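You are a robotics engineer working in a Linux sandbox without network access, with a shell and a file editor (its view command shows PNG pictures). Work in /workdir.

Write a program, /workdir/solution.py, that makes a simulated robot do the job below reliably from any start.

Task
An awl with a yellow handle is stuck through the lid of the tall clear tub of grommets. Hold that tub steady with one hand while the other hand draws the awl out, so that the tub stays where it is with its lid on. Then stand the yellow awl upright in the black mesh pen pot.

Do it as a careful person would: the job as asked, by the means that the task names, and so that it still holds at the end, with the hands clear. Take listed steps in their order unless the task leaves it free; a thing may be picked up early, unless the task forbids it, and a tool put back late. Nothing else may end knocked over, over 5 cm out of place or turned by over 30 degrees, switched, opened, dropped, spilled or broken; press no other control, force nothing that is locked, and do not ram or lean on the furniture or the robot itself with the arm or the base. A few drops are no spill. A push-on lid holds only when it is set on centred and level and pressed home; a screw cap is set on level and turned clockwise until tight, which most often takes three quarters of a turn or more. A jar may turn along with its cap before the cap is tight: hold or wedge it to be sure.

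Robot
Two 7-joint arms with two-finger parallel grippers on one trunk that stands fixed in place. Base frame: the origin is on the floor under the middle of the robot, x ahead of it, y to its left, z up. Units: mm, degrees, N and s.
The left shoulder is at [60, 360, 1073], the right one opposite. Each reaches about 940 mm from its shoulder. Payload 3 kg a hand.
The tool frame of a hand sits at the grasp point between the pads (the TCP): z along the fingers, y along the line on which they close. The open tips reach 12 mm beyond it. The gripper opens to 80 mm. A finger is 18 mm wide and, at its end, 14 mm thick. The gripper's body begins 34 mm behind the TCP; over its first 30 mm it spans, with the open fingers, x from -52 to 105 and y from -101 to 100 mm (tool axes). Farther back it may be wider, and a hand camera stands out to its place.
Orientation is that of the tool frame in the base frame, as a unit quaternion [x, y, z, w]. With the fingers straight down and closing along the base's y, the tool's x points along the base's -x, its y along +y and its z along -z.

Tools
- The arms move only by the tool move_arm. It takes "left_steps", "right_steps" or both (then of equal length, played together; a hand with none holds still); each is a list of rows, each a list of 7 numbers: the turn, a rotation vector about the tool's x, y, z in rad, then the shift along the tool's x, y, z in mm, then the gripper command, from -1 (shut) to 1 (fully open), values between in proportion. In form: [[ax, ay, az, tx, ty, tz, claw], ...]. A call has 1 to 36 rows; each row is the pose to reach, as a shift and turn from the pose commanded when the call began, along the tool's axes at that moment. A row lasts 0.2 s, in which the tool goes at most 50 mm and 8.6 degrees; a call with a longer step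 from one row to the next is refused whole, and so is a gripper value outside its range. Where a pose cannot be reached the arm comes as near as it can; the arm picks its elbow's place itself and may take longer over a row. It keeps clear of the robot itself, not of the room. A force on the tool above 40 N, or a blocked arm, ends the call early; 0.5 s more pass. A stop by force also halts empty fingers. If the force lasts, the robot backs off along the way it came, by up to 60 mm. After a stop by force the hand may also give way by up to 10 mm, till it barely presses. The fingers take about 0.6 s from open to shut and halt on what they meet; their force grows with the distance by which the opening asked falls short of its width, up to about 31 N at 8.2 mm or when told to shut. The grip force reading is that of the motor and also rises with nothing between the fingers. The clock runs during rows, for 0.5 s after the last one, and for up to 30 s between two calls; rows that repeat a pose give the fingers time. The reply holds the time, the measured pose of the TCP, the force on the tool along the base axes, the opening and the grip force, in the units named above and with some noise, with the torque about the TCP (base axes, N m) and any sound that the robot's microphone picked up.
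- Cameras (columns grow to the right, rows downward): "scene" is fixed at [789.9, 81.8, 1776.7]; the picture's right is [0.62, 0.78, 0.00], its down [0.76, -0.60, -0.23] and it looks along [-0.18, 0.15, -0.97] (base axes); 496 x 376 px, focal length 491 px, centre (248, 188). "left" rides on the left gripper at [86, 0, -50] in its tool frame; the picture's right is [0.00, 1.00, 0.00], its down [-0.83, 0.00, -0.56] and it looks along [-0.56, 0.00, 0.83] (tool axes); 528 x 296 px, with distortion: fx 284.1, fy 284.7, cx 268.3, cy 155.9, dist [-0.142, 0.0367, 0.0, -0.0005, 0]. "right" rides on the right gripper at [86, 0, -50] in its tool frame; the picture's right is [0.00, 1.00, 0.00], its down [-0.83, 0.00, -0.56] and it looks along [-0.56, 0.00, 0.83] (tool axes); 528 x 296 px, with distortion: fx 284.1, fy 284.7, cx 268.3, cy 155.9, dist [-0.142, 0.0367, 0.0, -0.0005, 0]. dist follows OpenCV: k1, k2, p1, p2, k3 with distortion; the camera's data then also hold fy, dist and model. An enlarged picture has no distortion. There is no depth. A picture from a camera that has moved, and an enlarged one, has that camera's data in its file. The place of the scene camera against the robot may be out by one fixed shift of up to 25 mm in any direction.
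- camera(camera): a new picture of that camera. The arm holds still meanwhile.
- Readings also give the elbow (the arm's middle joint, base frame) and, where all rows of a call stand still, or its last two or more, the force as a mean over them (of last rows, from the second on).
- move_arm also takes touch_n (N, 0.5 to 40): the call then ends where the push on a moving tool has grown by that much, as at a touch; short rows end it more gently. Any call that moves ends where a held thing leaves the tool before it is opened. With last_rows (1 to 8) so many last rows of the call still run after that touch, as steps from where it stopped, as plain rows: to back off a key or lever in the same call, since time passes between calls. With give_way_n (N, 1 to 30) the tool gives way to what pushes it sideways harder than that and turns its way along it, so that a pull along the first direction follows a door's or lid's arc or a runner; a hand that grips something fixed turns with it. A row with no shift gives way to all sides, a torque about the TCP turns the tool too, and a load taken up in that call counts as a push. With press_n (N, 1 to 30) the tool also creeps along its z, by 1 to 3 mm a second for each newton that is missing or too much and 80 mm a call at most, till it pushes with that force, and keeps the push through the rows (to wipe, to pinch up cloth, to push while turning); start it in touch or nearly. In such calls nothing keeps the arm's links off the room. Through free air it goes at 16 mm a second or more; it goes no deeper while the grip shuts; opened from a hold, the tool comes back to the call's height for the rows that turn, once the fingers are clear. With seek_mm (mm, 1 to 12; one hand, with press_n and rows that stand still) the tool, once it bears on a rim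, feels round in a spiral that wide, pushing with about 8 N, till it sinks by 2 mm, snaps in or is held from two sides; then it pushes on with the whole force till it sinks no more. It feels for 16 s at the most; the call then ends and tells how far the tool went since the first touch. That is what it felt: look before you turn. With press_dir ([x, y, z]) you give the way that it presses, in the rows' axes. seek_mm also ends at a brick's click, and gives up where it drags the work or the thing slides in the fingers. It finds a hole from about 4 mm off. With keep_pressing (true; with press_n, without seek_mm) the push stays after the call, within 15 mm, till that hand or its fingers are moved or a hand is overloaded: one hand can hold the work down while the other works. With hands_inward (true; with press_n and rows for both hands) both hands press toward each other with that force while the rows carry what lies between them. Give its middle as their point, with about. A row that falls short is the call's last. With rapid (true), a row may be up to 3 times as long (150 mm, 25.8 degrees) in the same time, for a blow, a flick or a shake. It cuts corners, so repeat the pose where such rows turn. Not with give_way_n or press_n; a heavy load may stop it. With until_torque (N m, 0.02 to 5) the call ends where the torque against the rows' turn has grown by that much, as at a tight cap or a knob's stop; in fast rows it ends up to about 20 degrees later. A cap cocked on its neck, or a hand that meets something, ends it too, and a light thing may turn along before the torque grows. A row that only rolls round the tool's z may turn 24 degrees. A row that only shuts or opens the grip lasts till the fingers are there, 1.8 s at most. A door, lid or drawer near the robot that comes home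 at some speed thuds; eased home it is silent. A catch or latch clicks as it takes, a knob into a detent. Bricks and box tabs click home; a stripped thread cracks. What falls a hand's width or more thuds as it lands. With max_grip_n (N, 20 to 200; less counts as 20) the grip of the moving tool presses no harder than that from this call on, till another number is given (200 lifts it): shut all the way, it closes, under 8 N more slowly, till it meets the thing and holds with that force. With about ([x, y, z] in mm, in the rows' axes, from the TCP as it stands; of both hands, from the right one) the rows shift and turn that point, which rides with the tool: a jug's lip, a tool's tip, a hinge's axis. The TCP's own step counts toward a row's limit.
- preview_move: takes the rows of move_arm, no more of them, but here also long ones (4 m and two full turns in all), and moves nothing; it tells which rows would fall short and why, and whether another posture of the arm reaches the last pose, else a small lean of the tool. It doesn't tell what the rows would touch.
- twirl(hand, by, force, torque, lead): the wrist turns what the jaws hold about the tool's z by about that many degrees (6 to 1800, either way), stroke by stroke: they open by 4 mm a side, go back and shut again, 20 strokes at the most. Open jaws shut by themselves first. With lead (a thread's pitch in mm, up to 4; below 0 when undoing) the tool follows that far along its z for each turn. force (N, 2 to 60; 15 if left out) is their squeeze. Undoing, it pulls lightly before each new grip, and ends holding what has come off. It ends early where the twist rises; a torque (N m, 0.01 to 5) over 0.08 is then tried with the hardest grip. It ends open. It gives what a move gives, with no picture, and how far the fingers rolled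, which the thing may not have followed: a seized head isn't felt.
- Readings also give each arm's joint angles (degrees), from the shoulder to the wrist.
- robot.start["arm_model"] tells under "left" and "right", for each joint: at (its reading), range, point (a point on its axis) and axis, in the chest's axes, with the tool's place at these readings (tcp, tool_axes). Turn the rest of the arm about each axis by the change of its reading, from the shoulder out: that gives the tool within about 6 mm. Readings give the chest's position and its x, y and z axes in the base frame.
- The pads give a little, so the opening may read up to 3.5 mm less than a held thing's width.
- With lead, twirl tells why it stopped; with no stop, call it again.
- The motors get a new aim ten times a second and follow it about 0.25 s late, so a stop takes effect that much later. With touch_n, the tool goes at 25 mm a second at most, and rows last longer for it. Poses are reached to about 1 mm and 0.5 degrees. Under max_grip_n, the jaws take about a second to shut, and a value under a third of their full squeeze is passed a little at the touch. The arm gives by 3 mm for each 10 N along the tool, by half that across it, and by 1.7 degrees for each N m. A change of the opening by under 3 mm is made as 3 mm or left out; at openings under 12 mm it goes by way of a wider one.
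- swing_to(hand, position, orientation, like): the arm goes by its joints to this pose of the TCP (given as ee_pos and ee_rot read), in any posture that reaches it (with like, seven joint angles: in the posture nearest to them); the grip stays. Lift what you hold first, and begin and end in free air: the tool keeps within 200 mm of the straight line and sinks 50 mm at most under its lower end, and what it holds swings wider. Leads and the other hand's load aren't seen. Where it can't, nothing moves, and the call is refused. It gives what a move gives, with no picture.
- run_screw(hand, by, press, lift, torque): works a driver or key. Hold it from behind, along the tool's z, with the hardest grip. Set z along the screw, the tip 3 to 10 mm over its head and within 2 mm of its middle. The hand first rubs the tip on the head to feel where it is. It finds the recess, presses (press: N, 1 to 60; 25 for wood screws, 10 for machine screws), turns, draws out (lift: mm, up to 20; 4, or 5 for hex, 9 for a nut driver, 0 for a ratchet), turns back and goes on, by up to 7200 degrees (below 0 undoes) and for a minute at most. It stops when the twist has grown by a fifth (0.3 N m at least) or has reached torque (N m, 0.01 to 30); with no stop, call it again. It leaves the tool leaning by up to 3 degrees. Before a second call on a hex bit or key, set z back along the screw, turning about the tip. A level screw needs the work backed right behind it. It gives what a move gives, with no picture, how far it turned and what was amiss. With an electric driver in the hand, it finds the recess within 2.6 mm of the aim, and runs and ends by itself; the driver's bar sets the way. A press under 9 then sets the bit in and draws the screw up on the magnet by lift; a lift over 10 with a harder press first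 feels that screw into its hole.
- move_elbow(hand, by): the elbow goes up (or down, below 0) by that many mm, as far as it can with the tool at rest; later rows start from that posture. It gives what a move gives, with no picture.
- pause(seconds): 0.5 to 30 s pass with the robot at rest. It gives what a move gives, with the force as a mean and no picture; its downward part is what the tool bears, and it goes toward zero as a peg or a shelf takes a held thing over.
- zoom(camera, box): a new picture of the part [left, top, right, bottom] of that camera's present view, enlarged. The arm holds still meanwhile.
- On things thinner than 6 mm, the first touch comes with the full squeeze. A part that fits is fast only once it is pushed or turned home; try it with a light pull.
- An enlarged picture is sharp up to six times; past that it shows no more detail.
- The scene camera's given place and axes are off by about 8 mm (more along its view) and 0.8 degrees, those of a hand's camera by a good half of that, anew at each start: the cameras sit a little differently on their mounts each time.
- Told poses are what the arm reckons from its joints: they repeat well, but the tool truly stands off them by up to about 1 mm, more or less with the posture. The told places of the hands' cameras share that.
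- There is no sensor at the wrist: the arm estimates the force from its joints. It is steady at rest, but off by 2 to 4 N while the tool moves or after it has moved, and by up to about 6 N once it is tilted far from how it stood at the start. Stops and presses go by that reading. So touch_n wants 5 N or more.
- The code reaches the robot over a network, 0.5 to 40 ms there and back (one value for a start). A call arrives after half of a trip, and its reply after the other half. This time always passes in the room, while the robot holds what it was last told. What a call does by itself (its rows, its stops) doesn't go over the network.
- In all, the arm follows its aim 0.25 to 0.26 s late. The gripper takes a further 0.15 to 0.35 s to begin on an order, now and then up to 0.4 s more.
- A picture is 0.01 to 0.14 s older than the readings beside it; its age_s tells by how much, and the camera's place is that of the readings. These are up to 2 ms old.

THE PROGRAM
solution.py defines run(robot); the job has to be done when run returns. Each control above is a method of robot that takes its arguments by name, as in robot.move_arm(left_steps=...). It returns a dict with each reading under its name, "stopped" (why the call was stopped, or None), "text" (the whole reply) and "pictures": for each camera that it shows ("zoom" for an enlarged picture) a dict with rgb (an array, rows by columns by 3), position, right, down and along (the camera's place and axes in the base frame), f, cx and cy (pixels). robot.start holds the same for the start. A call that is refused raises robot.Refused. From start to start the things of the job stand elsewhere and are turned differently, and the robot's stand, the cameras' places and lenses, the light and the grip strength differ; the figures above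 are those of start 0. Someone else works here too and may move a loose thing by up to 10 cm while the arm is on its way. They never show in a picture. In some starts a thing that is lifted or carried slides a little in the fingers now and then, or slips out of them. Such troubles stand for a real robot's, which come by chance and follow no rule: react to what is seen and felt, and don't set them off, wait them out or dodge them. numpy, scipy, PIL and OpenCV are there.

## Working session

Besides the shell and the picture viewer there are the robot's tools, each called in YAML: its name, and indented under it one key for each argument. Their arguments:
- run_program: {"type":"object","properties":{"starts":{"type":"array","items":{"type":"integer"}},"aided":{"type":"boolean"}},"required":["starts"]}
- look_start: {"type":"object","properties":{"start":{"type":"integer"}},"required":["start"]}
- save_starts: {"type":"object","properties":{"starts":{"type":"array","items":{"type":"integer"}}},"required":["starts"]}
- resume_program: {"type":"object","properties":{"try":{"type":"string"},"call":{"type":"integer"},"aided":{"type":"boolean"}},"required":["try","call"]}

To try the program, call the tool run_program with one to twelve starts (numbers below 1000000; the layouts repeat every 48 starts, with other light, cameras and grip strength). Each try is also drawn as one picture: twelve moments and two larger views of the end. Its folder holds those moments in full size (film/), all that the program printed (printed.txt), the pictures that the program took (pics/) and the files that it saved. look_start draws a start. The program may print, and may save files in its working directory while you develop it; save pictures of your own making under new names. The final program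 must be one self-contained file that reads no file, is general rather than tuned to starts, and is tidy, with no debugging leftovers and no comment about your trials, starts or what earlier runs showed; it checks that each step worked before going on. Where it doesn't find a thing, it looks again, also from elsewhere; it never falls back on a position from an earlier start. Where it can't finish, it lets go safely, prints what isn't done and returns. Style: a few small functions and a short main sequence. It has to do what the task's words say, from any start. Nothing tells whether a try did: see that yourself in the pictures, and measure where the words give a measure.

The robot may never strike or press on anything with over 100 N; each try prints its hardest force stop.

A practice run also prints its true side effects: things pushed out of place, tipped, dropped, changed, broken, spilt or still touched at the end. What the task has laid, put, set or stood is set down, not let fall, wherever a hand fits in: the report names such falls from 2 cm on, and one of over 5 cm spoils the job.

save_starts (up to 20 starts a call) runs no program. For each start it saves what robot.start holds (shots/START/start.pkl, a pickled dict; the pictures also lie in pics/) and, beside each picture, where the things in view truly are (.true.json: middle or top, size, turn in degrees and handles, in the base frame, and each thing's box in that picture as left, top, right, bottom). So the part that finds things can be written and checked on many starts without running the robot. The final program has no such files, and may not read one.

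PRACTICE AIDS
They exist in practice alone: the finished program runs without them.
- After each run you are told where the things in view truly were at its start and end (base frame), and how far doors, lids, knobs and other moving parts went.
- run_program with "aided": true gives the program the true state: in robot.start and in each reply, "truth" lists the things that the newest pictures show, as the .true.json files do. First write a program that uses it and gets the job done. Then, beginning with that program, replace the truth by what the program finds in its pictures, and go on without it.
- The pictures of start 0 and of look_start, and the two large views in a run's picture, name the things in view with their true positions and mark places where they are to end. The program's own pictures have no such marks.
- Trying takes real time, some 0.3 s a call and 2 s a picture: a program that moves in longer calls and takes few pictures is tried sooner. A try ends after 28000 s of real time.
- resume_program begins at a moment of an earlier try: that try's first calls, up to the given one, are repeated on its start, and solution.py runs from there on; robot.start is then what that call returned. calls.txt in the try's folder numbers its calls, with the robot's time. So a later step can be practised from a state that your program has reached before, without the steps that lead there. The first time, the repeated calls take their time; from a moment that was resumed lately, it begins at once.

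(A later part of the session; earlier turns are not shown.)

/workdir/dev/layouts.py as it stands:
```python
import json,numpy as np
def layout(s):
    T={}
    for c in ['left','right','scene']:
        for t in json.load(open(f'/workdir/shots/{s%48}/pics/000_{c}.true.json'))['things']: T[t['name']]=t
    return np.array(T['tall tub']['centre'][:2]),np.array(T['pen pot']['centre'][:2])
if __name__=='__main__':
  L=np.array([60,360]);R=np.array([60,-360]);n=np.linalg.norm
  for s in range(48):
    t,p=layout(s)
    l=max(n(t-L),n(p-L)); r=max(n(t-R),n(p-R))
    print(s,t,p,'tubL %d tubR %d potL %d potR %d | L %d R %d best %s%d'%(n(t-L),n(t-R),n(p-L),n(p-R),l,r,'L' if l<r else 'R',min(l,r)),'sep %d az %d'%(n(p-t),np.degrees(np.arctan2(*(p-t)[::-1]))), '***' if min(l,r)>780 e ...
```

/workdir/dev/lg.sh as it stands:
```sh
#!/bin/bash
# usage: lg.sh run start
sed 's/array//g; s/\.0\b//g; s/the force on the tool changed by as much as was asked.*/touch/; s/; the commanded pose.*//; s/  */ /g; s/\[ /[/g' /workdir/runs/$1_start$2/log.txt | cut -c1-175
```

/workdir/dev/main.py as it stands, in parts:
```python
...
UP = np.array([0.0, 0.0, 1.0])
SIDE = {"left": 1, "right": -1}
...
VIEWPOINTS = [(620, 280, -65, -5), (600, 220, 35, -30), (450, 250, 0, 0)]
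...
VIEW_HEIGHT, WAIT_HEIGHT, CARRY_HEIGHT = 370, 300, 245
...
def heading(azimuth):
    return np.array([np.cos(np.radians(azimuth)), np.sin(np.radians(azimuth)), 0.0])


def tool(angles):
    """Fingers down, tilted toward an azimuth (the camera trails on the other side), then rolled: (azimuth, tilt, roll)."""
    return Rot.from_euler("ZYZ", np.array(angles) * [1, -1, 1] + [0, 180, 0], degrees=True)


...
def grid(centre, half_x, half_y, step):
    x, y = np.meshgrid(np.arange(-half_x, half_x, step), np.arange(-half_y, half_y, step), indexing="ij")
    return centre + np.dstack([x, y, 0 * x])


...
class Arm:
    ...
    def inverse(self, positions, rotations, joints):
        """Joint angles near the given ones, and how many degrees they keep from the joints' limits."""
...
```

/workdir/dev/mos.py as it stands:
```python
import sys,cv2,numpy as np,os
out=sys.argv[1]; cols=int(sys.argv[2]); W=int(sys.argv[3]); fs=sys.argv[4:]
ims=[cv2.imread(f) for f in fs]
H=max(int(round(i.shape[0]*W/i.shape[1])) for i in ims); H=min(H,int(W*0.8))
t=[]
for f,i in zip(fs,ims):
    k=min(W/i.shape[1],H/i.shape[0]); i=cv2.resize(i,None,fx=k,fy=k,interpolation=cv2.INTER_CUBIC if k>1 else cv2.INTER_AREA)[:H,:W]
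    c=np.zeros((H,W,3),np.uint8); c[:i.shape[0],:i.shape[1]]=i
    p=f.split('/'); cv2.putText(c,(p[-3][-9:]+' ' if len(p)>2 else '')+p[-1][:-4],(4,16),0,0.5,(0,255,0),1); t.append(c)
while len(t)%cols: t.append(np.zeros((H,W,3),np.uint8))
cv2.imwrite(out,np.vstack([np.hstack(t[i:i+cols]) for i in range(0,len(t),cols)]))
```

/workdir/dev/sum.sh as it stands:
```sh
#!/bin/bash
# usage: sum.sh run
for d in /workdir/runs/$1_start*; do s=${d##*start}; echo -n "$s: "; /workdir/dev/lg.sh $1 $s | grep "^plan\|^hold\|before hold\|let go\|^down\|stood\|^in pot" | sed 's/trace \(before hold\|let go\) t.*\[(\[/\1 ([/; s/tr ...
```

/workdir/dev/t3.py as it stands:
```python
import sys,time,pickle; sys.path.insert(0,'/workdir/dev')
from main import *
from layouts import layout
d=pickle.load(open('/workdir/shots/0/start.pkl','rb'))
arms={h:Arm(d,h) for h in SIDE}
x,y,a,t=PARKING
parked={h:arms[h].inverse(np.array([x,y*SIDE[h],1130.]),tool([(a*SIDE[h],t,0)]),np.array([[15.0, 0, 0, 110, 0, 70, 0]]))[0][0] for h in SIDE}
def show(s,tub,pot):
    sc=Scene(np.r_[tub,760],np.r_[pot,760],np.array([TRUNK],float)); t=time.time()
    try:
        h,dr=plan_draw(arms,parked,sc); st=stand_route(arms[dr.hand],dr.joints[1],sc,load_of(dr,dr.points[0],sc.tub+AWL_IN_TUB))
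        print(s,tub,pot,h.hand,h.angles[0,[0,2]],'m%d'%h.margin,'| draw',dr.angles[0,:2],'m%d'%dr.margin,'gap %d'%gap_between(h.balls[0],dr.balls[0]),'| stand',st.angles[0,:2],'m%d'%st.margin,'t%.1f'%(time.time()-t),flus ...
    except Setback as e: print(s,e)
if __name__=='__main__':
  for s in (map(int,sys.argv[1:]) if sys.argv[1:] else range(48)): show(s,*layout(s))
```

run_program:
  starts: [44,45,46,47,2,9,33,3,5,36,21,0]
  aided: true

```text
start 44: the program ran to its end; ended at 159 s after 69 calls; force stops 0; side effects: none; picture: runs/037_start44/film.png
truly, at the start (base frame, mm): tall tub middle [600.0, 30.0, 812.0], turned -90.0 degrees; grommet awl middle [599.0, 30.0, 819.0], turned -70.0 degrees; pen pot middle [594.0, 484.0, 809.0], turned 88.0 degrees; tall tub lid middle [600.0, 30.0, 863.0], turned -90.0 degrees
truly, at the end (base frame, mm): tall tub middle [602.0, 35.0, 812.0], turned -95.0 degrees; grommet awl middle [615.0, 481.0, 818.0], turned 17.0 degrees; pen pot middle [594.0, 484.0, 809.0], turned 88.0 degrees
Done: the awl stands in the pen pot.

start 45: the program ran to its end; ended at 143 s after 72 calls; force stops 0; side effects: none; picture: runs/037_start45/film.png
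truly, at the start (base frame, mm): tall tub middle [700.0, -30.0, 812.0], turned -90.0 degrees; grommet awl middle [699.0, -30.0, 819.0], turned -70.0 degrees; pen pot middle [615.0, 211.0, 809.0], turned 44.0 degrees; tall tub lid middle [700.0, -30.0, 863.0], turned -90.0 degrees
truly, at the end (base frame, mm): tall tub middle [702.0, -29.0, 812.0], turned -94.0 degrees; grommet awl middle [610.0, 190.0, 818.0], turned -109.0 degrees; pen pot middle [615.0, 211.0, 809.0], turned 44.0 degrees
Done: the awl stands in the pen pot.

start 46: the program ran to its end; ended at 855 s after 432 calls; force stops 0; side effects: none; picture: runs/037_start46/film.png
truly, at the start (base frame, mm): tall tub middle [650.0, -103.0, 812.0], turned -90.0 degrees; grommet awl middle [649.0, -103.0, 819.0], turned -70.0 degrees; pen pot middle [728.0, 411.0, 809.0], turned -34.0 degrees; tall tub lid middle [650.0, -103.0, 863.0], turned -90.0 degrees
truly, at the end (base frame, mm): tall tub middle [650.0, -97.0, 812.0], turned -87.0 degrees; grommet awl middle [722.0, 432.0, 818.0], turned -77.0 degrees; pen pot middle [728.0, 411.0, 809.0], turned -34.0 degrees
Looking again, because the pen pot is not to be seen where it was looked for.
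Looking again, because the awl is not in the fingers.
Changing the grip, because the awl did not come down on the floor of the pot.
Looking again, because the pen pot is not to be seen where it was looked for.
Looking again, because the pen pot is not to be seen where it was looked for.
Looking again, because the awl is not in the fingers.
Looking again, because the pen pot is not to be seen where it was looked for.
Looking again, because the awl is not in the fingers.
Looking again, because the pen pot is not to be seen where it was looked for.
Done: the awl stands in the pen pot.

start 47: the program ran to its end; ended at 137 s after 70 calls; force stops 0; side effects: none; picture: runs/037_start47/film.png
truly, at the start (base frame, mm): tall tub middle [501.0, -200.0, 812.0], turned -90.0 degrees; grommet awl middle [500.0, -200.0, 819.0], turned -70.0 degrees; pen pot middle [526.0, 90.0, 809.0], turned -173.0 degrees; tall tub lid middle [501.0, -200.0, 863.0], turned -90.0 degrees
truly, at the end (base frame, mm): tall tub middle [499.0, -196.0, 812.0], turned -87.0 degrees; grommet awl middle [519.0, 69.0, 818.0], turned -75.0 degrees; pen pot middle [525.0, 89.0, 809.0], turned -173.0 degrees
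Done: the awl stands in the pen pot.

start 2: the program ran to its end; ended at 621 s after 287 calls; force stops 0; side effects: none; picture: runs/037_start2/film.png
truly, at the start (base frame, mm): tall tub middle [650.0, -386.0, 812.0], turned -90.0 degrees; grommet awl middle [648.0, -386.0, 819.0], turned -70.0 degrees; pen pot middle [481.0, -137.0, 809.0], turned 1.0 degrees; tall tub lid middle [650.0, -386.0, 863.0], turned -90.0 degrees
truly, at the end (base frame, mm): tall tub middle [651.0, -388.0, 812.0], turned -88.0 degrees; grommet awl middle [571.0, -115.0, 765.0], turned -109.0 degrees; pen pot middle [484.0, -143.0, 809.0], turned -3.0 degrees; tall tub lid middle [651.0, -388.0, 863.0], turned -88.0 degrees
truly, parts that move: tool case lid turns from 0 (shut) to 105 (open) degrees: -0 at the start, -0 to -0 on the way, -0 at the end
Changing the grip, because the awl did not come down on the floor of the pot.
Changing the grip, because the awl did not come down on the floor of the pot.
Looking again, because the left hand did not get through.
Looking again, because the left hand did not get through.
Looking again, because the left hand did not get through.
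Looking again, because the left hand did not get through.
Looking again, because the left hand did not get through.
Looking again, because the left hand did not get through.
Looking again, because the left hand did not get through.
Looking again, because the left hand did not get through.
Looking again, because the left hand did not get through.
Changing the grip, because the awl did not come down on the floor of the pot.
Done: the awl stands in the pen pot.

start 9: the program ran to its end; ended at 153 s after 72 calls; force stops 0; side effects: none; picture: runs/037_start9/film.png
truly, at the start (base frame, mm): tall tub middle [700.0, -324.0, 812.0], turned -90.0 degrees; grommet awl middle [699.0, -324.0, 819.0], turned -70.0 degrees; pen pot middle [646.0, -60.0, 809.0], turned -131.0 degrees; tall tub lid middle [700.0, -324.0, 863.0], turned -90.0 degrees
truly, at the end (base frame, mm): tall tub middle [704.0, -327.0, 812.0], turned -94.0 degrees; grommet awl middle [628.0, -61.0, 818.0], turned -31.0 degrees; pen pot middle [646.0, -60.0, 809.0], turned -131.0 degrees
truly, parts that move: tool case lid turns from 0 (shut) to 105 (open) degrees: -0 at the start, -0 to -0 on the way, -0 at the end
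Done: the awl stands in the pen pot.

start 33: the program ran to its end; ended at 162 s after 73 calls; force stops 0; side effects: none; picture: runs/037_start33/film.png
truly, at the start (base frame, mm): tall tub middle [785.0, -150.0, 812.0], turned -90.0 degrees; grommet awl middle [784.0, -150.0, 819.0], turned -70.0 degrees; pen pot middle [775.0, 359.0, 809.0], turned 123.0 degrees; tall tub lid middle [785.0, -150.0, 863.0], turned -90.0 degrees
truly, at the end (base frame, mm): tall tub middle [789.0, -149.0, 812.0], turned -97.0 degrees; grommet awl middle [775.0, 338.0, 818.0], turned -92.0 degrees; pen pot middle [775.0, 359.0, 809.0], turned 123.0 degrees
truly, parts that move: tool case lid turns from 0 (shut) to 105 (open) degrees: -0 at the start, -0 to -0 on the way, -0 at the end
Done: the awl stands in the pen pot.

start 3: the program ran to its end; ended at 254 s after 121 calls; force stops 0; side effects: none; picture: runs/037_start3/film.png
truly, at the start (base frame, mm): tall tub middle [497.0, -100.0, 812.0], turned -90.0 degrees; grommet awl middle [496.0, -100.0, 819.0], turned -70.0 degrees; pen pot middle [652.0, 155.0, 809.0], turned 120.0 degrees; tall tub lid middle [497.0, -100.0, 863.0], turned -90.0 degrees
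truly, at the end (base frame, mm): tall tub middle [497.0, -100.0, 812.0], turned -92.0 degrees; grommet awl middle [674.0, 148.0, 819.0], turned 166.0 degrees; pen pot middle [653.0, 155.0, 809.0], turned 120.0 degrees
Changing the grip, because the awl did not come down on the floor of the pot.
Done: the awl stands in the pen pot.

start 5: the program ran to its end; ended at 154 s after 70 calls; force stops 0; side effects: none; picture: runs/037_start5/film.png
truly, at the start (base frame, mm): tall tub middle [600.0, -35.0, 812.0], turned -90.0 degrees; grommet awl middle [599.0, -35.0, 819.0], turned -70.0 degrees; pen pot middle [451.0, 42.0, 809.0], turned -31.0 degrees; tall tub lid middle [600.0, -35.0, 863.0], turned -90.0 degrees
truly, at the end (base frame, mm): tall tub middle [601.0, -34.0, 812.0], turned -94.0 degrees; grommet awl middle [453.0, 21.0, 818.0], turned -106.0 degrees; pen pot middle [451.0, 42.0, 809.0], turned -31.0 degrees
Done: the awl stands in the pen pot.

start 36: the program ran to its end; ended at 142 s after 69 calls; force stops 0; side effects: none; picture: runs/037_start36/film.png
truly, at the start (base frame, mm): tall tub middle [650.0, -57.0, 812.0], turned -90.0 degrees; grommet awl middle [649.0, -57.0, 819.0], turned -70.0 degrees; pen pot middle [497.0, 35.0, 809.0], turned -148.0 degrees; tall tub lid middle [650.0, -57.0, 863.0], turned -90.0 degrees
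truly, at the end (base frame, mm): tall tub middle [653.0, -53.0, 812.0], turned -95.0 degrees; grommet awl middle [487.0, 18.0, 818.0], turned -116.0 degrees; pen pot middle [497.0, 35.0, 809.0], turned -148.0 degrees
Done: the awl stands in the pen pot.

start 21: the program ran to its end; ended at 143 s after 70 calls; force stops 0; side effects: none; picture: runs/037_start21/film.png
truly, at the start (base frame, mm): tall tub middle [650.0, -261.0, 812.0], turned -90.0 degrees; grommet awl middle [649.0, -261.0, 819.0], turned -70.0 degrees; pen pot middle [539.0, -96.0, 809.0], turned -135.0 degrees; tall tub lid middle [650.0, -261.0, 863.0], turned -90.0 degrees
truly, at the end (base frame, mm): tall tub middle [651.0, -263.0, 812.0], turned -93.0 degrees; grommet awl middle [540.0, -77.0, 818.0], turned -59.0 degrees; pen pot middle [539.0, -96.0, 809.0], turned -135.0 degrees
Done: the awl stands in the pen pot.

start 0: the program ran to its end; ended at 129 s after 68 calls; force stops 0; side effects: none; picture: runs/037_start0/film.png
truly, at the start (base frame, mm): tall tub middle [650.0, 28.0, 812.0], turned -90.0 degrees; grommet awl middle [649.0, 28.0, 819.0], turned -70.0 degrees; pen pot middle [829.0, 380.0, 809.0], turned -151.0 degrees; tall tub lid middle [650.0, 28.0, 863.0], turned -90.0 degrees
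truly, at the end (base frame, mm): tall tub middle [652.0, 29.0, 812.0], turned -93.0 degrees; grommet awl middle [809.0, 392.0, 819.0], turned 12.0 degrees; pen pot middle [829.0, 380.0, 809.0], turned -151.0 degrees
Done: the awl stands in the pen pot.
```

```bash
cd /workdir; diff -q dev/main.py solution.py; dev/sum.sh 037; echo; dev/lg.sh 037 2 | grep -v "^find awl\|^find tub\|^carry\|held\|before hold" | sed 's/ \[(\[.*//' | cut -c1-150 | tail -n +4 | head -90
```

```text
0: plan right [95. 72. 135.] 79 [270. 0. 0.] 80;before hold ([650, 28, 812], -90), ([650, 28, 863], -90)];hold [1.9 0.6 -0.8] [-1.3, -5.3, 15.8] 49.3 8;let go ([652, 29, 812], -93), ([652, 29, 863], -93)];down [0.5 -0.3 -0.1];stood 11;in pot (20);

2: plan left [-75. 72. -135.] 24 [90. 0. 0.] 64;before hold ([650, -386, 812], -90), ([650, -386, 863], -90)];hold [2.7 -1. -0.3] [3.2, 2.2, 16.6] 42.2 8;let go ([651, -388, 812], -88), ([651, -388, 863], -88)];in pot (6);in pot (38);in pot (38);in pot (38);in pot (38);in pot (38);in pot (38);in pot (38);in pot (38);in pot (38);in 

21: plan left [-105. 72. -45.] 31 [60. 0. 0.] 70;before hold ([650, -261, 812], -90), ([650, -261, 863], -90)];hold [1.2 -0.1 0. ] [-1.7, 2.4, 16.3] 42.8 7.8;let go ([651, -263, 812], -93), ([651, -263, 863], -94)];down [0.2 0. -1.9];stood 15;in pot (20);

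3: plan right [110. 72. 45.] 59 [255. 0. 0.] 61;before hold ([497, -100, 812], -90), ([497, -100, 863], -90)];hold [0.8 0.2 -1.5] [-4.8, -3.6, 17.4] 47.2 8.8;let go ([497, -100, 812], -92), ([497, -100, 863], -92)];in pot (20);down [-0.8 0.4 -3.5];stood 11;in pot (20);

33: plan right [75. 72. 135.] 47 [285. 45. 0.] 42;before hold ([785, -150, 812], -90), ([785, -150, 863], -90)];hold [2.5 -0.6 2.2] [-2.3, 1.3, 15.4] 38.1 7.9;let go ([789, -149, 812], -97), ([789, -149, 863], -97)];down [-0.1 0.1 -1.6];stood 13;in pot (20);

36: plan right [95. 72. 135.] 78 [285. 0. 0.] 83;before hold ([650, -57, 812], -90), ([650, -57, 863], -90)];hold [1.9 0.2 -1.5] [0.3, -3.1, 16.5] 47.2 9.5;let go ([653, -53, 812], -95), ([653, -53, 863], -96)];down [0. 0.4 -1.5];stood 15;in pot (20);

44: plan right [100. 72. 135.] 79 [270. 0. 0.] 80;before hold ([600, 30, 812], -90), ([600, 30, 863], -90)];hold [1.3 0.7 -1.4] [1.1, 3, 16.3] 45.9 8.6;let go ([602, 35, 812], -95), ([602, 35, 863], -95)];down [0.1 -0.1 -1.5];stood 13;in pot (20);

45: plan right [85. 72. 135.] 80 [285. 0. 0.] 79;before hold ([700, -30, 812], -90), ([700, -30, 863], -90)];hold [2.3 -0.1 1.6] [-1.5, -2.3, 16.7] 41.2 7.9;let go ([702, -29, 812], -94), ([702, -29, 863], -95)];down [0.6 0.6 -1.8];stood 13;in pot (20);

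46: plan right [85. 72. 45.] 70 [240. 0. 0.] 72;before hold ([650, -103, 812], -90), ([650, -103, 863], -90)];hold [0.6 0.1 -0.5] [0.1, 2.8, 15.9] 46.2 8;let go ([650, -97, 812], -87), ([650, -97, 863], -86)];in pot (20);in pot (6);in pot (6);in pot (6);in pot (20);in pot (20);in pot (20);in pot (20);in pot (20);in pot (20);in pot (

47: plan right [110. 72. 45.] 64 [255. 0. 0.] 62;before hold ([501, -200, 812], -90), ([501, -200, 863], -90)];hold [0.4 -0.3 -1.7] [-0.6, -2.2, 15.9] 46.2 7.9;let go ([499, -196, 812], -87), ([499, -196, 863], -86)];down [0.1 0.3 -1.1];stood 13;in pot (20);

5: plan right [105. 72. 135.] 78 [300. 0. 0.] 86;before hold ([600, -35, 812], -90), ([600, -35, 863], -90)];hold [1.6 0.3 -1. ] [0.8, 2.7, 14.7] 46.5 9.5;let go ([601, -34, 812], -94), ([601, -34, 863], -95)];down [0.2 -0.6 -1.4];stood 12;in pot (20);

9: plan left [-30. 72. 135.] 41 [135. 0. 0.] 68;before hold ([700, -324, 812], -90), ([700, -324, 863], -90)];hold [1.9 -2.9 1.2] [0.5, -1.3, 16] 38.5 10;let go ([704, -327, 812], -94), ([704, -327, 863], -96)];down [1.4 -0.1 -2.2];stood 15;in pot (29);


hold [2.7 -1. -0.3] [3.2, 2.2, 16.6] 42.2 8
slide right [-0.1 -0.7 8.5] [-1.1, 0.8, 1.4] 28.1 stopped in row 16 (right hand): touch
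take [6. -1.8 1.5] 0 [-0.3 0.5 116.5]
trace pinched t 85.1 gap 9.6 F [-1.5, 0.4, 6.9] (([4.2, 2. , 62.7]), [649, -389, 819], 2)
slide right [-0.9 -0.3 -3.2] [0, 0.4, -1] 9.6 None
trace lifted t 88.9 gap 9.6 F [0, 0.4, -1] (([3.9, 2.1, 62.5]), [648, -389, 941], 2)
slide left [-0.7 1.3 -8. ] [2.6, 2.6, 0.7] 49.5 None
trace let go t 103 gap 9.6 F [-0.4, 0.5, -1.4] (([3.7, 1.7, 62.9]), [649, -389, 940], 2)
stand [120. 11. 0.] 23
find pen pot 130 [482. -138. 761.2] 0.39
trace lookout t 107.1 gap 9.6 F [0.2, -1.6, -1.1] (([3.6, 0.4, 63.7]), [512, -189, 943], 4)
find pen pot 12 [481. -138. 761.2] 0.5
trace entry t 108.6 gap 9.6 F [-0.3, -0.7, -0.8] (([3.4, 0.9, 63. ]), [505, -180, 940], 12)
slide right [1.2 -2.8 13.7] [-0.1, 0.2, 1] 9.6 stopped in row 14 (right hand): touch
lay [446. 51. 834.] [180. -55. 0.] 13
trace laid t 133.5 gap 9.6 F [-1.6, 2, 0.8] (([3.6, 2.1, 63.8]), [501, 48, 791], 56)
find pen pot 130 [480. -138. 761.2] 0.47
find pen pot 12 [480.5 -137. 761.2] 0.5
in pot (6, 12) [0.12 0.11 0.1 0.07 0.05]
find pen pot 620 [481. -137. 761.2] 0.52
fallen [449. 44. 766.72741831] 0 0.49 0.26 middle [504. 44. 767.]
pick right [455. 44. 777.] [180. -45. 0.] 31
slide right [-0.2 0.1 8.4] [-0.2, 1.4, 1] 27.4 stopped in row 17 (right hand): touch
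take [-0.2 0.2 -1.4] 45 [68.3 0.2 80.4]
trace pinched t 199.6 gap 11.2 F [-0.2, 1.3, 1.6] (([28.8, 0.1, 42.2]), [505, 44, 766], 91)
trace lifted t 203.4 gap 11.2 F [-0.5, 0.7, -0.5] (([29. , 0.7, 42.1]), [505, 43, 891], 91)
stand [165. 34. 0.] 36
find pen pot 130 [482. -138. 761.2] 0.28
trace lookout t 215.6 gap 11.2 F [-0.1, 1, -0.3] (([28.4, 1.1, 41.8]), [592, -168, 960], 34)
find pen pot 12 [481.5 -137. 761.2] 0.3
trace entry t 221 gap 9.9 F [-0.4, 0.7, -1.1] (([32.7, 1. , 39.4]), [441, -128, 943], 11)
find pen pot 130 [480. -138. 761.2] 0.46
find pen pot 12 [480. -137.5 761.2] 0.47
in pot (38, 320) [0.4 0.48 0.57 0.67 0.74]
slumped left [491. -146. 841.] [500. 0. 0.] 62
slide left [0.1 -0.7 6.5] [-0.9, 1.2, 2.2] 21.4 stopped in row 16 (left hand): touch
SETBACK 262.4 the left hand did not get through stopped in row 16 (left hand): touch
find pen pot 130 [481. -138.5 761.2] 0.46
find pen pot 12 [480.5 -137.5 761.2] 0.48
in pot (38, 324) [0.41 0.48 0.54 0.66 0.72]
slumped left [492. -146. 841.] [504. 0. 0.] 63
slide left [0.2 -0.9 5.7] [-0.6, 1.5, 2.1] 21.4 stopped in row 16 (left hand): touch
SETBACK 298 the left hand did not get through stopped in row 16 (left hand): touch
find pen pot 130 [481.5 -138.5 761.2] 0.45
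find pen pot 12 [481. -138. 761.2] 0.47
in pot (38, 324) [0.41 0.49 0.56 0.67 0.72]
slumped left [492. -146. 841.] [504. 0. 0.] 63
slide left [0.4 -1.5 5.2] [0.8, 1, 2.4] 21.4 stopped in row 16 (left hand): touch
SETBACK 333.7 the left hand did not get through stopped in row 16 (left hand): touch
find pen pot 130 [482. -139. 761.2] 0.45
find pen pot 12 [481.5 -138.5 761.2] 0.47
in pot (38, 324) [0.4 0.48 0.56 0.65 0.68]
slumped left [493. -147. 841.] [504. 0. 0.] 63
slide left [0.4 -0.6 5.9] [-1.2, 0.3, 2] 21.4 stopped in row 16 (left hand): touch
SETBACK 369.1 the left hand did not get through stopped in row 16 (left hand): touch
find pen pot 130 [482.5 -139.5 761.2] 0.46
find pen pot 12 [482. -139. 761.2] 0.48
in pot (38, 324) [0.4 0.48 0.56 0.66 0.7 ]
slumped left [493. -147. 841.] [504. 0. 0.] 63
slide left [0.3 -0.6 5.2] [-0.6, 2.1, 2.6] 21.4 stopped in row 16 (left hand): touch
SETBACK 404.6 the left hand did not get through stopped in row 16 (left hand): touch
find pen pot 130 [483. -140. 761.2] 0.46
find pen pot 12 [482.5 -139.5 761.2] 0.47
in pot (38, 324) [0.41 0.48 0.56 0.67 0.71]
slumped left [494. -148. 841.] [504. 0. 0.] 63
slide left [-0.1 -0.6 5.1] [-0.6, 1, 2.3] 21.4 stopped in row 16 (left hand): touch
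SETBACK 439.6 the left hand did not get through stopped in row 16 (left hand): touch
find pen pot 130 [483.5 -140.5 761.2] 0.46
find pen pot 12 [482.5 -140.5 761.2] 0.48
in pot (38, 324) [0.41 0.48 0.55 0.66 0.7 ]
slumped left [494. -149. 841.] [504. 0. 0.] 63
slide left [0.8 -1.1 4.5] [-0.5, 1.3, 10.1] 20.8 None
take [1. 0. 0.2] -38 [-51.4 0.6 75.2]
trace pinched t 476.5 gap 10.2 F [0.1, 1.3, 4] (([-16.4, 1. , 33.3]), [481, -140, 808], 38)
find pen pot 130 [481.5 -139.5 761.2] 0.46
find pen pot 12 [482. -140. 761.2] 0.47
in pot (38, 320) [0.36 0.43 0.55 0.67 0.69]
slumped left [493. -149. 841.] [500. 0. 0.] 62
slide left [0.5 -0.7 5.3] [-0.2, 1.1, 2.3] 21.8 stopped in row 16 (left hand): touch
SETBACK 513.4 the left hand did not get through stopped in row 16 (left hand): touch
find pen pot 130 [483. -141. 761.2] 0.47
find pen pot 12 [482.5 -141. 761.2] 0.48
in pot (38, 324) [0.35 0.42 0.51 0.65 0.69]
slumped left [494. -149. 841.] [504. 0. 0.] 63
slide left [-0.7 -1.1 10.1] [-0.2, 0.8, 0.9] 22.1 stopped in row 16 (left hand): touch
SETBACK 548.5 the left hand did not get through stopped in row 16 (left hand): touch
find pen pot 130 [483.5 -142. 761.2] 0.46
find pen pot 12 [483. -142. 761.2] 0.48
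in pot (38, 324) [0.35 0.41 0.5 0.64 0.68]
slumped left [494. -150. 841.] [504. 0. 0.] 63
```

```bash
cd /workdir; dev/lg.sh 037 46 | grep "^find pen\|^stand\|^SETBACK\|^pick\|^rake\|left the tool\|^lay\|^down" | cut -c1-110 | head -70
```

```text
find pen pot 620 [711. 407. 760.3] 0.19
SETBACK 14.7 the pen pot is not to be seen where it was looked for None
find pen pot 620 [725. 411. 760.3] 0.32
stand [315. -11. 0.] 85
SETBACK 137.2 the awl is not in the fingers stopped in row 20 (left hand): the held thing left the tool
find pen pot 130 [728. 412. 760.3] 0.47
find pen pot 12 [727.5 412. 760.3] 0.49
find pen pot 620 [725. 411. 760.3] 0.32
pick left [740. 169. 776.] [-56. -15. 0.] 70
stand [315. 64. 0.] 59
find pen pot 130 [726. 414. 760.3] 0.34
find pen pot 12 [725. 414. 760.3] 0.36
slide left [13. -12.3 90.1] [-3.4, -0.8, 0.9] 0 stopped in row 3 (left hand): the held thing left the tool
find pen pot 130 [728. 412. 760.3] 0.48
find pen pot 12 [727.5 411.5 760.3] 0.49
find pen pot 620 [741. 403. 760.3] 0.19
SETBACK 251.2 the pen pot is not to be seen where it was looked for None
find pen pot 130 [728.5 412.5 760.3] 0.46
find pen pot 12 [727.5 412. 760.3] 0.49
find pen pot 620 [725. 411. 760.3] 0.33
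rake left [799. 360. 775.] [260. -45. 0.] 11
find pen pot 130 [728. 412. 760.3] 0.47
find pen pot 12 [727.5 412. 760.3] 0.49
find pen pot 620 [725. 411. 760.3] 0.32
rake left [795. 341. 775.] [260. -45. 0.] 27
find pen pot 130 [728. 412. 760.3] 0.48
find pen pot 12 [727.5 412. 760.3] 0.49
find pen pot 620 [745. 403. 760.3] 0.18
SETBACK 421.1 the pen pot is not to be seen where it was looked for None
find pen pot 130 [728.5 413. 760.3] 0.46
find pen pot 12 [727.5 412. 760.3] 0.49
find pen pot 620 [725. 411. 760.3] 0.33
rake left [778. 270. 775.] [260. -45. 0.] 69
find pen pot 130 [728. 412. 760.3] 0.47
find pen pot 12 [727.5 412. 760.3] 0.49
find pen pot 620 [725. 411. 760.3] 0.32
pick left [768. 220. 776.] [144. -45. 0.] 21
stand [105. 34. 0.] 35
SETBACK 553.2 the awl is not in the fingers stopped in row 24 (left hand): the held thing left the tool
find pen pot 130 [728. 412. 760.3] 0.47
find pen pot 12 [727.5 412. 760.3] 0.49
find pen pot 620 [711. 407. 760.3] 0.19
SETBACK 583.1 the pen pot is not to be seen where it was looked for None
find pen pot 130 [726.5 411. 760.3] 0.46
find pen pot 12 [727.5 412. 760.3] 0.49
find pen pot 620 [725. 411. 760.3] 0.32
pick left [782. 129. 776.] [106. -45. 0.] 70
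stand [105. 34. 0.] 35
SETBACK 651.9 the awl is not in the fingers stopped in row 24 (left hand): the held thing left the tool
find pen pot 130 [728. 412. 760.3] 0.48
find pen pot 12 [727.5 412. 760.3] 0.5
find pen pot 620 [725. 411. 760.3] 0.32
rake left [761. 309. 775.] [260. -45. 0.] 45
find pen pot 130 [728. 412. 760.3] 0.47
find pen pot 12 [727.5 412. 760.3] 0.49
find pen pot 620 [743. 403. 760.3] 0.19
SETBACK 746.2 the pen pot is not to be seen where it was looked for None
find pen pot 130 [728.5 413. 760.3] 0.46
find pen pot 12 [727.5 412. 760.3] 0.49
find pen pot 620 [725. 411. 760.3] 0.33
pick left [746. 232. 776.] [104. -15. 0.] 45
stand [105. 64. 0.] 20
find pen pot 130 [728. 410. 760.3] 0.46
find pen pot 12 [728.5 409. 760.3] 0.48
down [0.2 -0.1 0.4]
find pen pot 130 [728. 412. 760.3] 0.45
find pen pot 12 [727.5 412. 760.3] 0.46
```

```bash
cd /workdir; dev/lg.sh 037 2 | sed 's/ \[(\[.*//' | cut -c1-150 | tail -n 18; echo; dev/lg.sh 037 2 | grep -n "left the tool" | cut -c1-140; echo; dev/lg.sh 037 3 | grep -A3 "trace entry" | cut -c1-150 | head -5; dev/lg.sh 037 2 | sed -n 1,14p | cut -c1-170; ls runs/037_start2/pics/*.png | tail -4
```

```text
find pen pot 12 [483. -142. 761.2] 0.48
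in pot (38, 324) [0.35 0.41 0.5 0.64 0.68]
slumped left [494. -150. 841.] [504. 0. 0.] 63
slide left [0.8 -0.5 2.9] [0.1, 0.5, 5.7] 21.4 None
take [0.9 -0.4 0.2] -38 [-51.6 0.2 75.2]
trace pinched t 585.5 gap 9.9 F [0.1, -0.1, 0.8] (([-15.8, 0.8, 33.4]), [482, -142, 808], 38)
trace lifted t 589.2 gap 9.9 F [-0.1, 0.7, 0.3] (([-15.4, 0.5, 33.9]), [482, -142, 932], 38)
stand [150. -27. 0.] 72
carry 7 [0.9 -0.2 -0. ] 0.5 [-0. 0. 0. -0. -0. 1. -0.]
find pen pot 130 [484. -143. 761.2] 0.43
trace lookout t 591.2 gap 9.9 F [0, 0.5, -0.5] (([-15.3, 0.8, 34.3]), [479, -140, 970], 29)
carry 13 [-1.3 -0.1 -0. ] 0.4 [-1. 0. 2. 0. -1. -0. 1.]
find pen pot 12 [483. -142. 761.2] 0.47
trace entry t 594.3 gap 9.9 F [0.9, 0.2, 0.8] (([-15.3, -0.4, 34.1]), [524, -166, 942], 11)
slide left [4.4 -2.3 25.1] [1.1, 1.4, 0.1] 0 stopped in row 11 (left hand): the held thing left the tool
find pen pot 130 [482. -143. 761.2] 0.46
find pen pot 12 [483. -143. 761.2] 0.48
in pot (6, 44) [0.23 0.22 0.2 0.16 0.12]

48:slide right [-6.7 2.8 37. ] [-0.8, 0.2, -0.4] 0 stopped in row 10 (right hand): the held thing left the tool
92:slide left [-0.7 -0.5 -50. ] [-0.4, 0.9, 0.5] 0 stopped in row 10 (left hand): the held thing left the tool
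93:SETBACK 478.9 the left hand did not get through stopped in row 10 (left hand): the held thing left the tool
121:slide left [4.4 -2.3 25.1] [1.1, 1.4, 0.1] 0 stopped in row 11 (left hand): the held thing left the tool

trace entry t 115.8 gap 10.4 F [-2, 1.3, -0.5] (([-2.1, -2.6, 59.4]), [676, 113, 942], 12) [([497, -100, 812], -92), ([497, -100, 863], -92)]
slide left [1.4 -1.3 9.3] [-0.7, -0.3, 0.9] 10.7 stopped in row 14 (left hand): touch
lay [497. 134. 832.] [225. -55. 0.] 28
carry 30 [-0.9 0.2 0.5] 0.3 [-8. -0. 8. 0. 1. -1. -0.]
--
find tub 620 [645. -383. 761.2] 0.84
find pen pot 620 [481. -137. 761.2] 0.52
plan left [-75. 72. -135.] 24 [90. 0. 0.] 64
find awl 12 [646.5 -384.5 761.2] 0.75
find awl 12 [646.5 -385. 761.2] 0.76
find awl 12 [647. -385. 761.2] 0.79
trace before hold t 57 gap 79.9 F [-0.3, 0.1, 0] (([-41. , -2.9, 242.6]), [648, -386, 819], 2) [([650, -386, 812], -90), ([650, -386, 863], -90)]
slide left [0.1 -0.9 6.3] [3.3, 1.9, 1.8] 50.2 stopped in row 10 (left hand): touch
hold [2.7 -1. -0.3] [3.2, 2.2, 16.6] 42.2 8
find awl 12 [650.5 -384.5 761.2] 0.81
trace held t 70.7 gap 79.9 F [-0.2, 0, -0.1] (([-40.8, -6.2, 241.9]), [651, -386, 820], 2) [([651, -387, 812], -89), ([650, -387, 863], -89)]
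slide right [-0.1 -0.7 8.5] [-1.1, 0.8, 1.4] 28.1 stopped in row 16 (right hand): touch
take [6. -1.8 1.5] 0 [-0.3 0.5 116.5]
trace pinched t 85.1 gap 9.6 F [-1.5, 0.4, 6.9] (([4.2, 2. , 62.7]), [649, -389, 819], 2) [([650, -387, 812], -88), ([650, -387, 863], -88)]
runs/037_start2/pics/316_left.png
runs/037_start2/pics/317_left.png
runs/037_start2/pics/328_right.png
runs/037_start2/pics/330_right.png
```

```bash
cd /workdir; python3 dev/mos.py /tmp/a.png 2 760 $(ls runs/037_start2/pics/*.png | tail -2) runs/037_start2/pics/0{33,34,35,36,37,38,39,40}_right.png 2>/dev/null || python3 dev/mos.py /tmp/a.png 2 760 $(ls runs/037_start2/pics/*.png | tail -2) $(ls runs/037_start2/pics/*.png | sed -n 14,17p)
```

```text
(no output)
```

View /tmp/a.png

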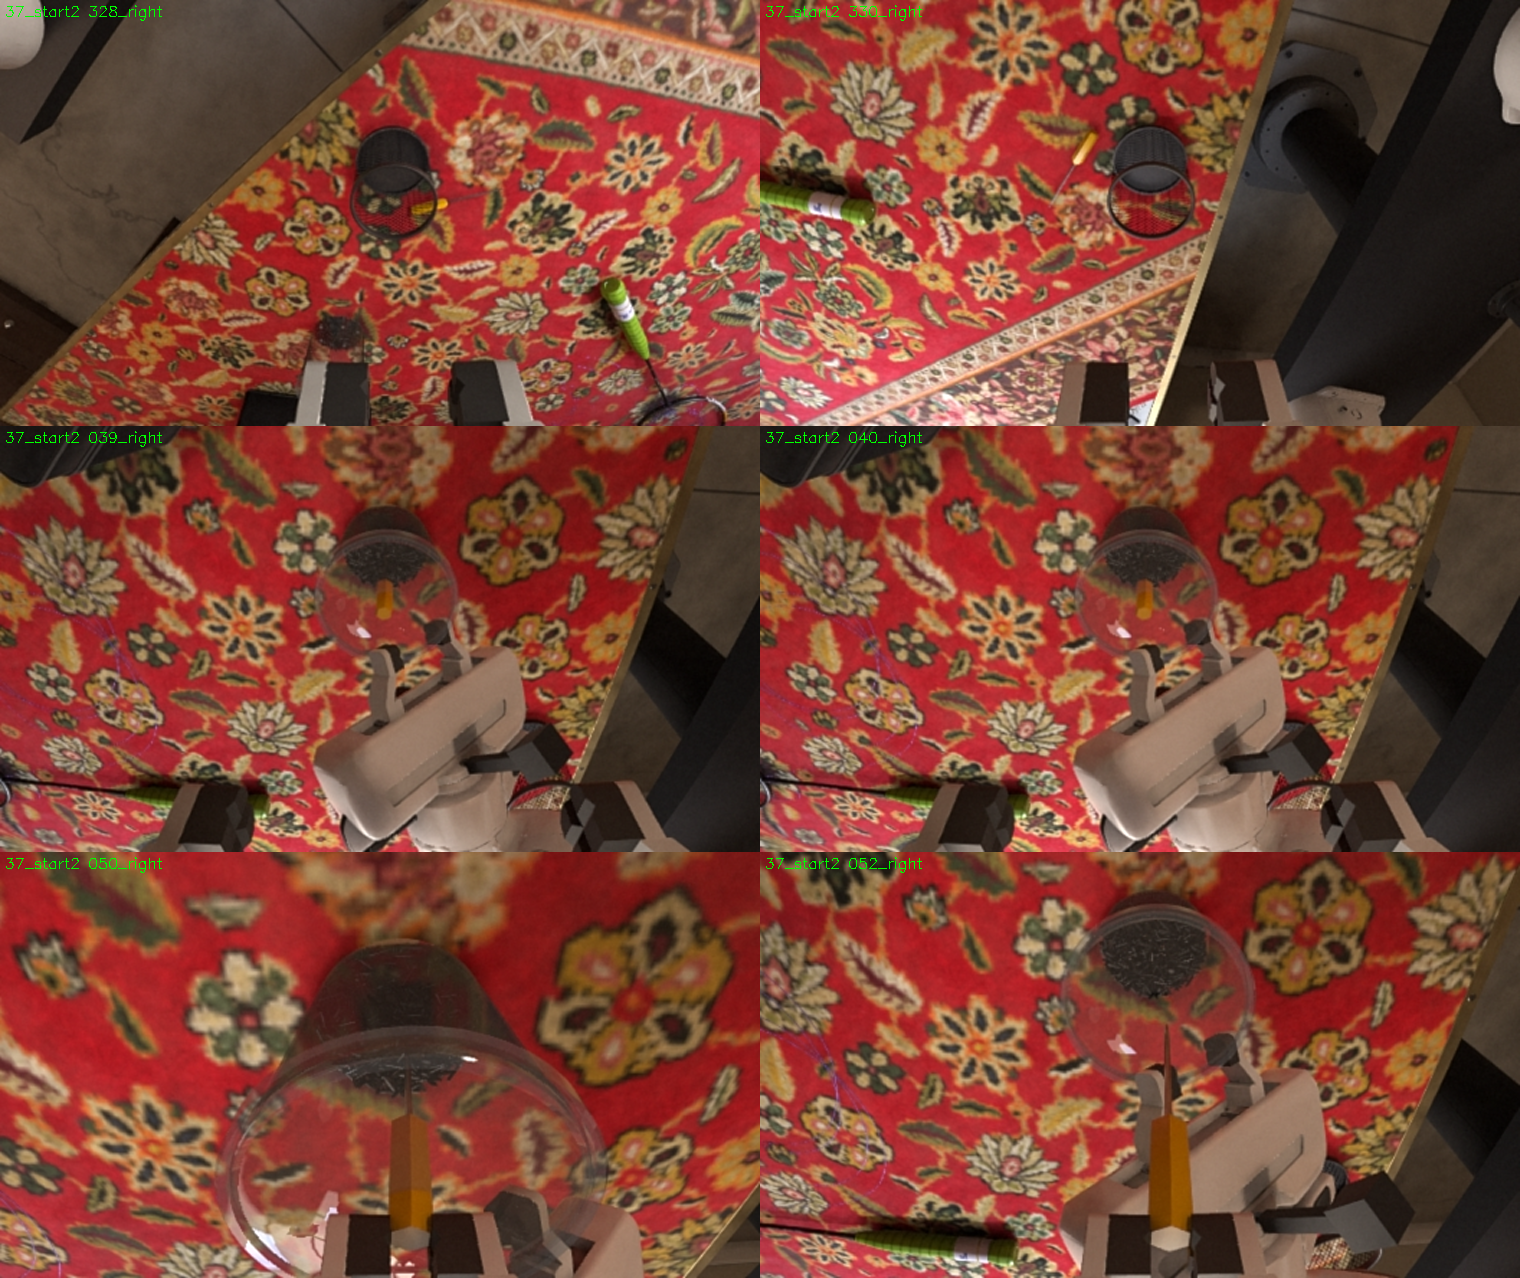

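```bash
cd /workdir; cat > dev/t16.py <<'EOF'
import sys; sys.path.insert(0,'/workdir/dev')
from t3 import *
def cam(hand,x,y,az,tilt):
    R=tool((az*SIDE[hand],tilt,0)); p=np.array([x,y*SIDE[hand],760+VIEW_HEIGHT])
    return p+R.apply([86,0,-50]),R.apply([[0,1,0],[-.83,0,-.56],[-.56,0,.83]]).T
def room(x,y,az,tilt):
    out=[]
    for sh in (0,60):
        j,r=arms['left'].inverse(np.array([x+sh,y,760.+VIEW_HEIGHT]),tool([(az,tilt,0)]),np.array([[15.0,0,0,110,0,70,0]])); out.append(r[0])
    return min(out)
def q(c,P):
    r=(P-c[0])@c[1]; x,y=r[...,0]/r[...,2],r[...,1]/r[...,2]; r2=x*x+y*y; g=1+r2*(-.142+r2*.0367)
    ok=(r[...,2]>0)&(r2<2)&(y<0.28)&(abs(284*x*g)<255)&(156+284*y*g>5)
    d=np.linalg.norm(P-c[0],axis=-1); return ok*np.minimum(1,(500/d)**2*(c[0][2]-P[...,2])/d/0.8)
G=grid(np.array([650.,0,760]),375,700,50)
def cover(VP):
    cs=[cam(h,*v) for v in VP for h in SIDE]
    awl=sum(q(c,G) for c in cs)
    pot=sum(np.min([q(c,G+z*UP+40*heading(a)) for z in (0,98) for a in (0,90,180,270)],0) for c in cs)
    return awl,pot
def pr(VP):
    a,p=cover(VP); print(VP,[int(room(*v)) for v in VP]); print('y   ',*['%3d'%(y/10) for y in G[0,14:,1]])
    for i in range(len(G)): print('%4d'%G[i,0,0],*['%3.1f'%v for v in a[i,14:]],'|',*['%3.1f'%v for v in p[i,14:26]])
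def merit(VP):
    a,p=cover(VP); X,Y=G[...,0],abs(G[...,1])
    return np.mean(1-np.exp(-1.5*a[(X>300)&(X<950)&(Y<=600)]))+2*np.mean(1-np.exp(-1.3*p[(X>360)&(X<880)&(Y<=500)]))
if __name__=='__main__':
    pr(VIEWPOINTS); print(merit(VIEWPOINTS))
    rng=np.random.default_rng(0); best=[list(v) for v in VIEWPOINTS]+[[650,430,0,-15]]; m=merit(best)
    for it in range(2500):
        c=[list(v) for v in best]; k=rng.integers(4); c[k]=[int(v) for v in np.array(c[k])+np.round(rng.normal(0,1,4)*[4,4,4,2])*[10,10,5,5]]
        if not(430<=c[k][0]<=720 and 220<=c[k][1]<=520 and -90<=c[k][2]<=90 and -30<=c[k][3]<=10): continue
        n=merit(c)
        if n>m and room(*c[k])>12: best,m=c,n
    pr(best); print(m)
EOF
cd /tmp; python3 /workdir/dev/t16.py
```

```text
[(620, 280, -65, -5), (600, 220, 35, -30), (450, 250, 0, 0)] [46, 43, 14]
y      0   5  10  15  20  25  30  35  40  45  50  55  60  65
 275 1.0 1.0 1.1 1.1 1.1 1.2 0.9 0.8 0.7 0.7 0.6 0.0 0.0 0.0 | 0.0 0.0 0.0 0.0 0.0 0.0 0.0 0.7 0.0 0.0 0.0 0.0
 325 1.2 1.2 1.2 1.2 2.3 1.0 1.0 0.9 0.8 0.8 0.7 0.6 0.0 0.0 | 0.0 0.0 0.0 0.0 0.0 0.0 0.9 0.8 0.8 0.0 0.0 0.0
 375 1.3 1.3 2.3 2.4 2.3 2.0 1.0 1.0 0.9 0.8 0.7 0.6 0.5 0.0 | 1.1 1.1 0.8 0.9 1.0 1.0 1.0 0.9 0.9 0.7 0.0 0.0
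 425 3.4 4.3 4.2 3.4 3.0 3.0 2.0 2.0 2.0 1.9 1.8 1.6 1.4 0.5 | 1.2 0.7 0.8 2.0 2.0 1.0 1.0 1.0 0.9 0.8 0.7 0.0
 475 5.5 5.4 4.3 4.1 3.0 3.0 3.0 2.0 2.0 2.0 1.8 1.6 0.8 0.6 | 3.1 1.8 2.9 3.0 3.0 3.0 2.0 2.0 2.0 1.8 0.9 0.0
 525 5.5 5.4 5.1 3.6 3.0 3.0 3.0 2.0 2.0 2.0 1.8 0.8 0.7 0.6 | 1.7 3.5 2.9 3.0 3.0 3.0 2.0 2.0 2.0 1.0 0.9 0.7
 575 5.3 5.3 5.1 4.3 4.1 3.0 3.0 2.0 2.0 2.0 0.9 0.8 0.7 0.6 | 3.6 4.3 2.9 3.0 3.0 3.0 3.0 1.0 1.0 0.9 0.8 0.7
 625 5.1 5.1 4.4 4.3 4.1 3.5 3.5 3.0 1.0 0.9 0.8 0.7 0.6 0.5 | 3.4 3.3 4.1 3.6 2.9 3.0 1.9 0.9 0.8 0.8 0.7 0.6
 675 4.9 4.8 4.2 4.1 3.9 3.8 2.9 1.9 0.8 0.7 0.7 0.6 0.5 0.5 | 3.2 3.1 3.9 3.2 1.8 1.8 1.8 1.8 0.7 0.7 0.6 0.5
 725 4.6 3.9 3.9 3.8 3.7 2.1 2.0 1.7 1.7 0.6 0.6 0.5 0.5 0.4 | 1.8 1.8 1.9 1.0 1.0 1.0 1.0 1.0 0.0 0.0 0.0 0.0
 775 4.1 3.6 3.6 3.6 2.5 1.9 1.9 1.6 1.6 0.5 0.5 0.5 0.4 0.4 | 1.7 0.7 0.0 0.9 1.0 1.0 1.0 1.0 1.0 0.0 0.0 0.0
 825 3.7 3.2 2.3 2.3 1.8 1.8 1.8 1.7 1.5 1.5 0.4 0.4 0.4 0.3 | 0.0 0.0 0.0 0.8 0.9 0.9 1.0 1.0 1.0 0.0 0.0 0.0
 875 1.4 1.3 1.3 1.3 0.9 0.9 1.0 1.0 1.0 0.9 0.9 0.0 0.0 0.0 | 0.0 0.0 0.0 0.0 0.8 0.8 0.8 0.9 0.8 0.0 0.0 0.0
 925 0.0 1.1 1.1 0.7 0.7 0.8 0.8 0.8 0.8 0.8 0.7 0.0 0.0 0.0 | 0.0 0.0 0.0 0.0 0.6 0.7 0.7 0.7 0.0 0.0 0.0 0.0
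 975 0.0 0.0 0.5 0.6 0.6 0.7 0.7 0.7 0.7 0.7 0.0 0.0 0.0 0.0 | 0.0 0.0 0.0 0.0 0.0 0.6 0.6 0.0 0.0 0.0 0.0 0.0
2.1905987844829578
[[520, 470, -50, 10], [670, 320, 45, -25], [520, 230, 0, -25], [590, 260, 0, 5]] [21, 23, 46, 33]
y      0   5  10  15  20  25  30  35  40  45  50  55  60  65
 275 0.7 0.7 0.5 0.6 0.7 0.8 0.0 0.0 0.7 0.7 0.6 0.6 0.0 0.0 | 0.0 0.0 0.0 0.0 0.0 0.0 0.0 0.0 0.0 0.0 0.0 0.0
 325 2.7 2.6 2.6 2.5 2.5 2.1 2.2 2.0 1.9 1.9 1.6 1.4 1.2 0.6 | 0.0 0.0 0.0 0.0 0.0 0.0 0.0 0.0 0.0 0.0 0.0 0.0
 375 2.8 2.7 2.6 2.6 2.6 2.2 3.2 2.1 2.1 1.9 1.7 1.5 1.3 1.1 | 2.5 2.5 1.7 1.6 1.7 1.9 1.0 1.0 1.8 1.7 0.8 0.0
 425 2.8 2.8 2.7 2.6 2.6 3.2 3.2 3.1 2.0 2.0 1.8 1.6 1.4 1.2 | 2.6 2.5 1.7 1.6 1.7 1.9 2.0 2.0 2.0 1.9 1.7 0.0
 475 2.8 2.8 2.7 2.6 2.6 3.2 3.2 3.0 3.0 2.0 1.9 1.7 1.5 1.2 | 2.6 2.5 1.5 1.6 1.7 1.9 3.0 3.0 2.0 2.0 1.7 0.8
 525 2.8 2.7 2.7 2.6 3.6 3.2 3.2 3.0 3.0 3.0 1.9 1.7 1.5 1.3 | 2.6 2.2 1.5 1.6 1.7 2.9 3.0 3.0 3.0 2.0 1.8 1.5
 575 4.8 4.6 4.4 4.6 4.6 4.1 4.0 4.0 4.0 4.0 2.9 2.7 2.3 0.6 | 2.5 2.2 1.5 1.6 2.7 2.8 3.0 3.0 3.0 2.9 1.8 0.7
 625 4.6 5.4 5.2 4.5 4.5 3.9 4.0 4.0 4.0 4.0 3.8 2.6 1.4 1.2 | 1.8 1.4 1.5 2.5 2.6 2.8 2.9 3.0 3.0 3.0 1.9 0.0
 675 4.4 3.5 3.4 3.4 2.7 2.8 2.9 3.0 3.0 3.0 3.0 1.8 0.7 0.6 | 1.6 1.7 2.4 2.5 2.6 2.7 2.8 2.9 3.0 2.0 1.9 0.7
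 725 4.1 4.1 3.3 3.1 3.1 2.7 2.8 2.9 3.0 3.0 1.9 1.8 1.7 0.6 | 1.5 2.4 1.9 2.5 2.5 2.6 2.7 2.8 1.8 1.8 1.8 1.7
 775 3.8 3.8 3.5 2.9 3.0 2.6 2.7 2.8 2.8 1.8 1.7 1.6 1.5 1.4 | 2.8 2.2 2.3 1.9 2.4 2.5 2.5 1.6 1.6 1.5 1.5 1.4
 825 3.4 3.4 3.2 2.7 2.7 2.8 2.5 2.5 1.5 1.5 1.4 1.4 1.3 1.2 | 1.1 1.9 2.0 2.1 1.8 2.2 1.3 1.3 1.3 1.3 1.3 1.2
 875 3.0 2.8 2.3 2.4 2.5 2.5 2.2 1.3 1.3 1.3 1.2 1.2 1.1 1.0 | 1.0 1.0 1.8 1.8 1.5 1.0 1.1 1.1 1.1 1.1 1.1 1.0
 925 2.2 2.5 2.0 2.1 2.1 2.2 1.3 1.1 1.1 1.1 1.0 1.0 0.9 0.9 | 0.0 0.0 0.0 0.7 0.0 0.0 0.4 0.4 0.4 0.4 0.5 0.5
 975 1.9 1.4 1.7 1.8 1.8 1.1 1.1 1.1 0.9 0.9 0.9 0.8 0.8 0.8 | 0.0 0.0 0.0 0.0 0.0 0.0 0.0 0.3 0.3 0.4 0.4 0.4
2.7642920602278083
```

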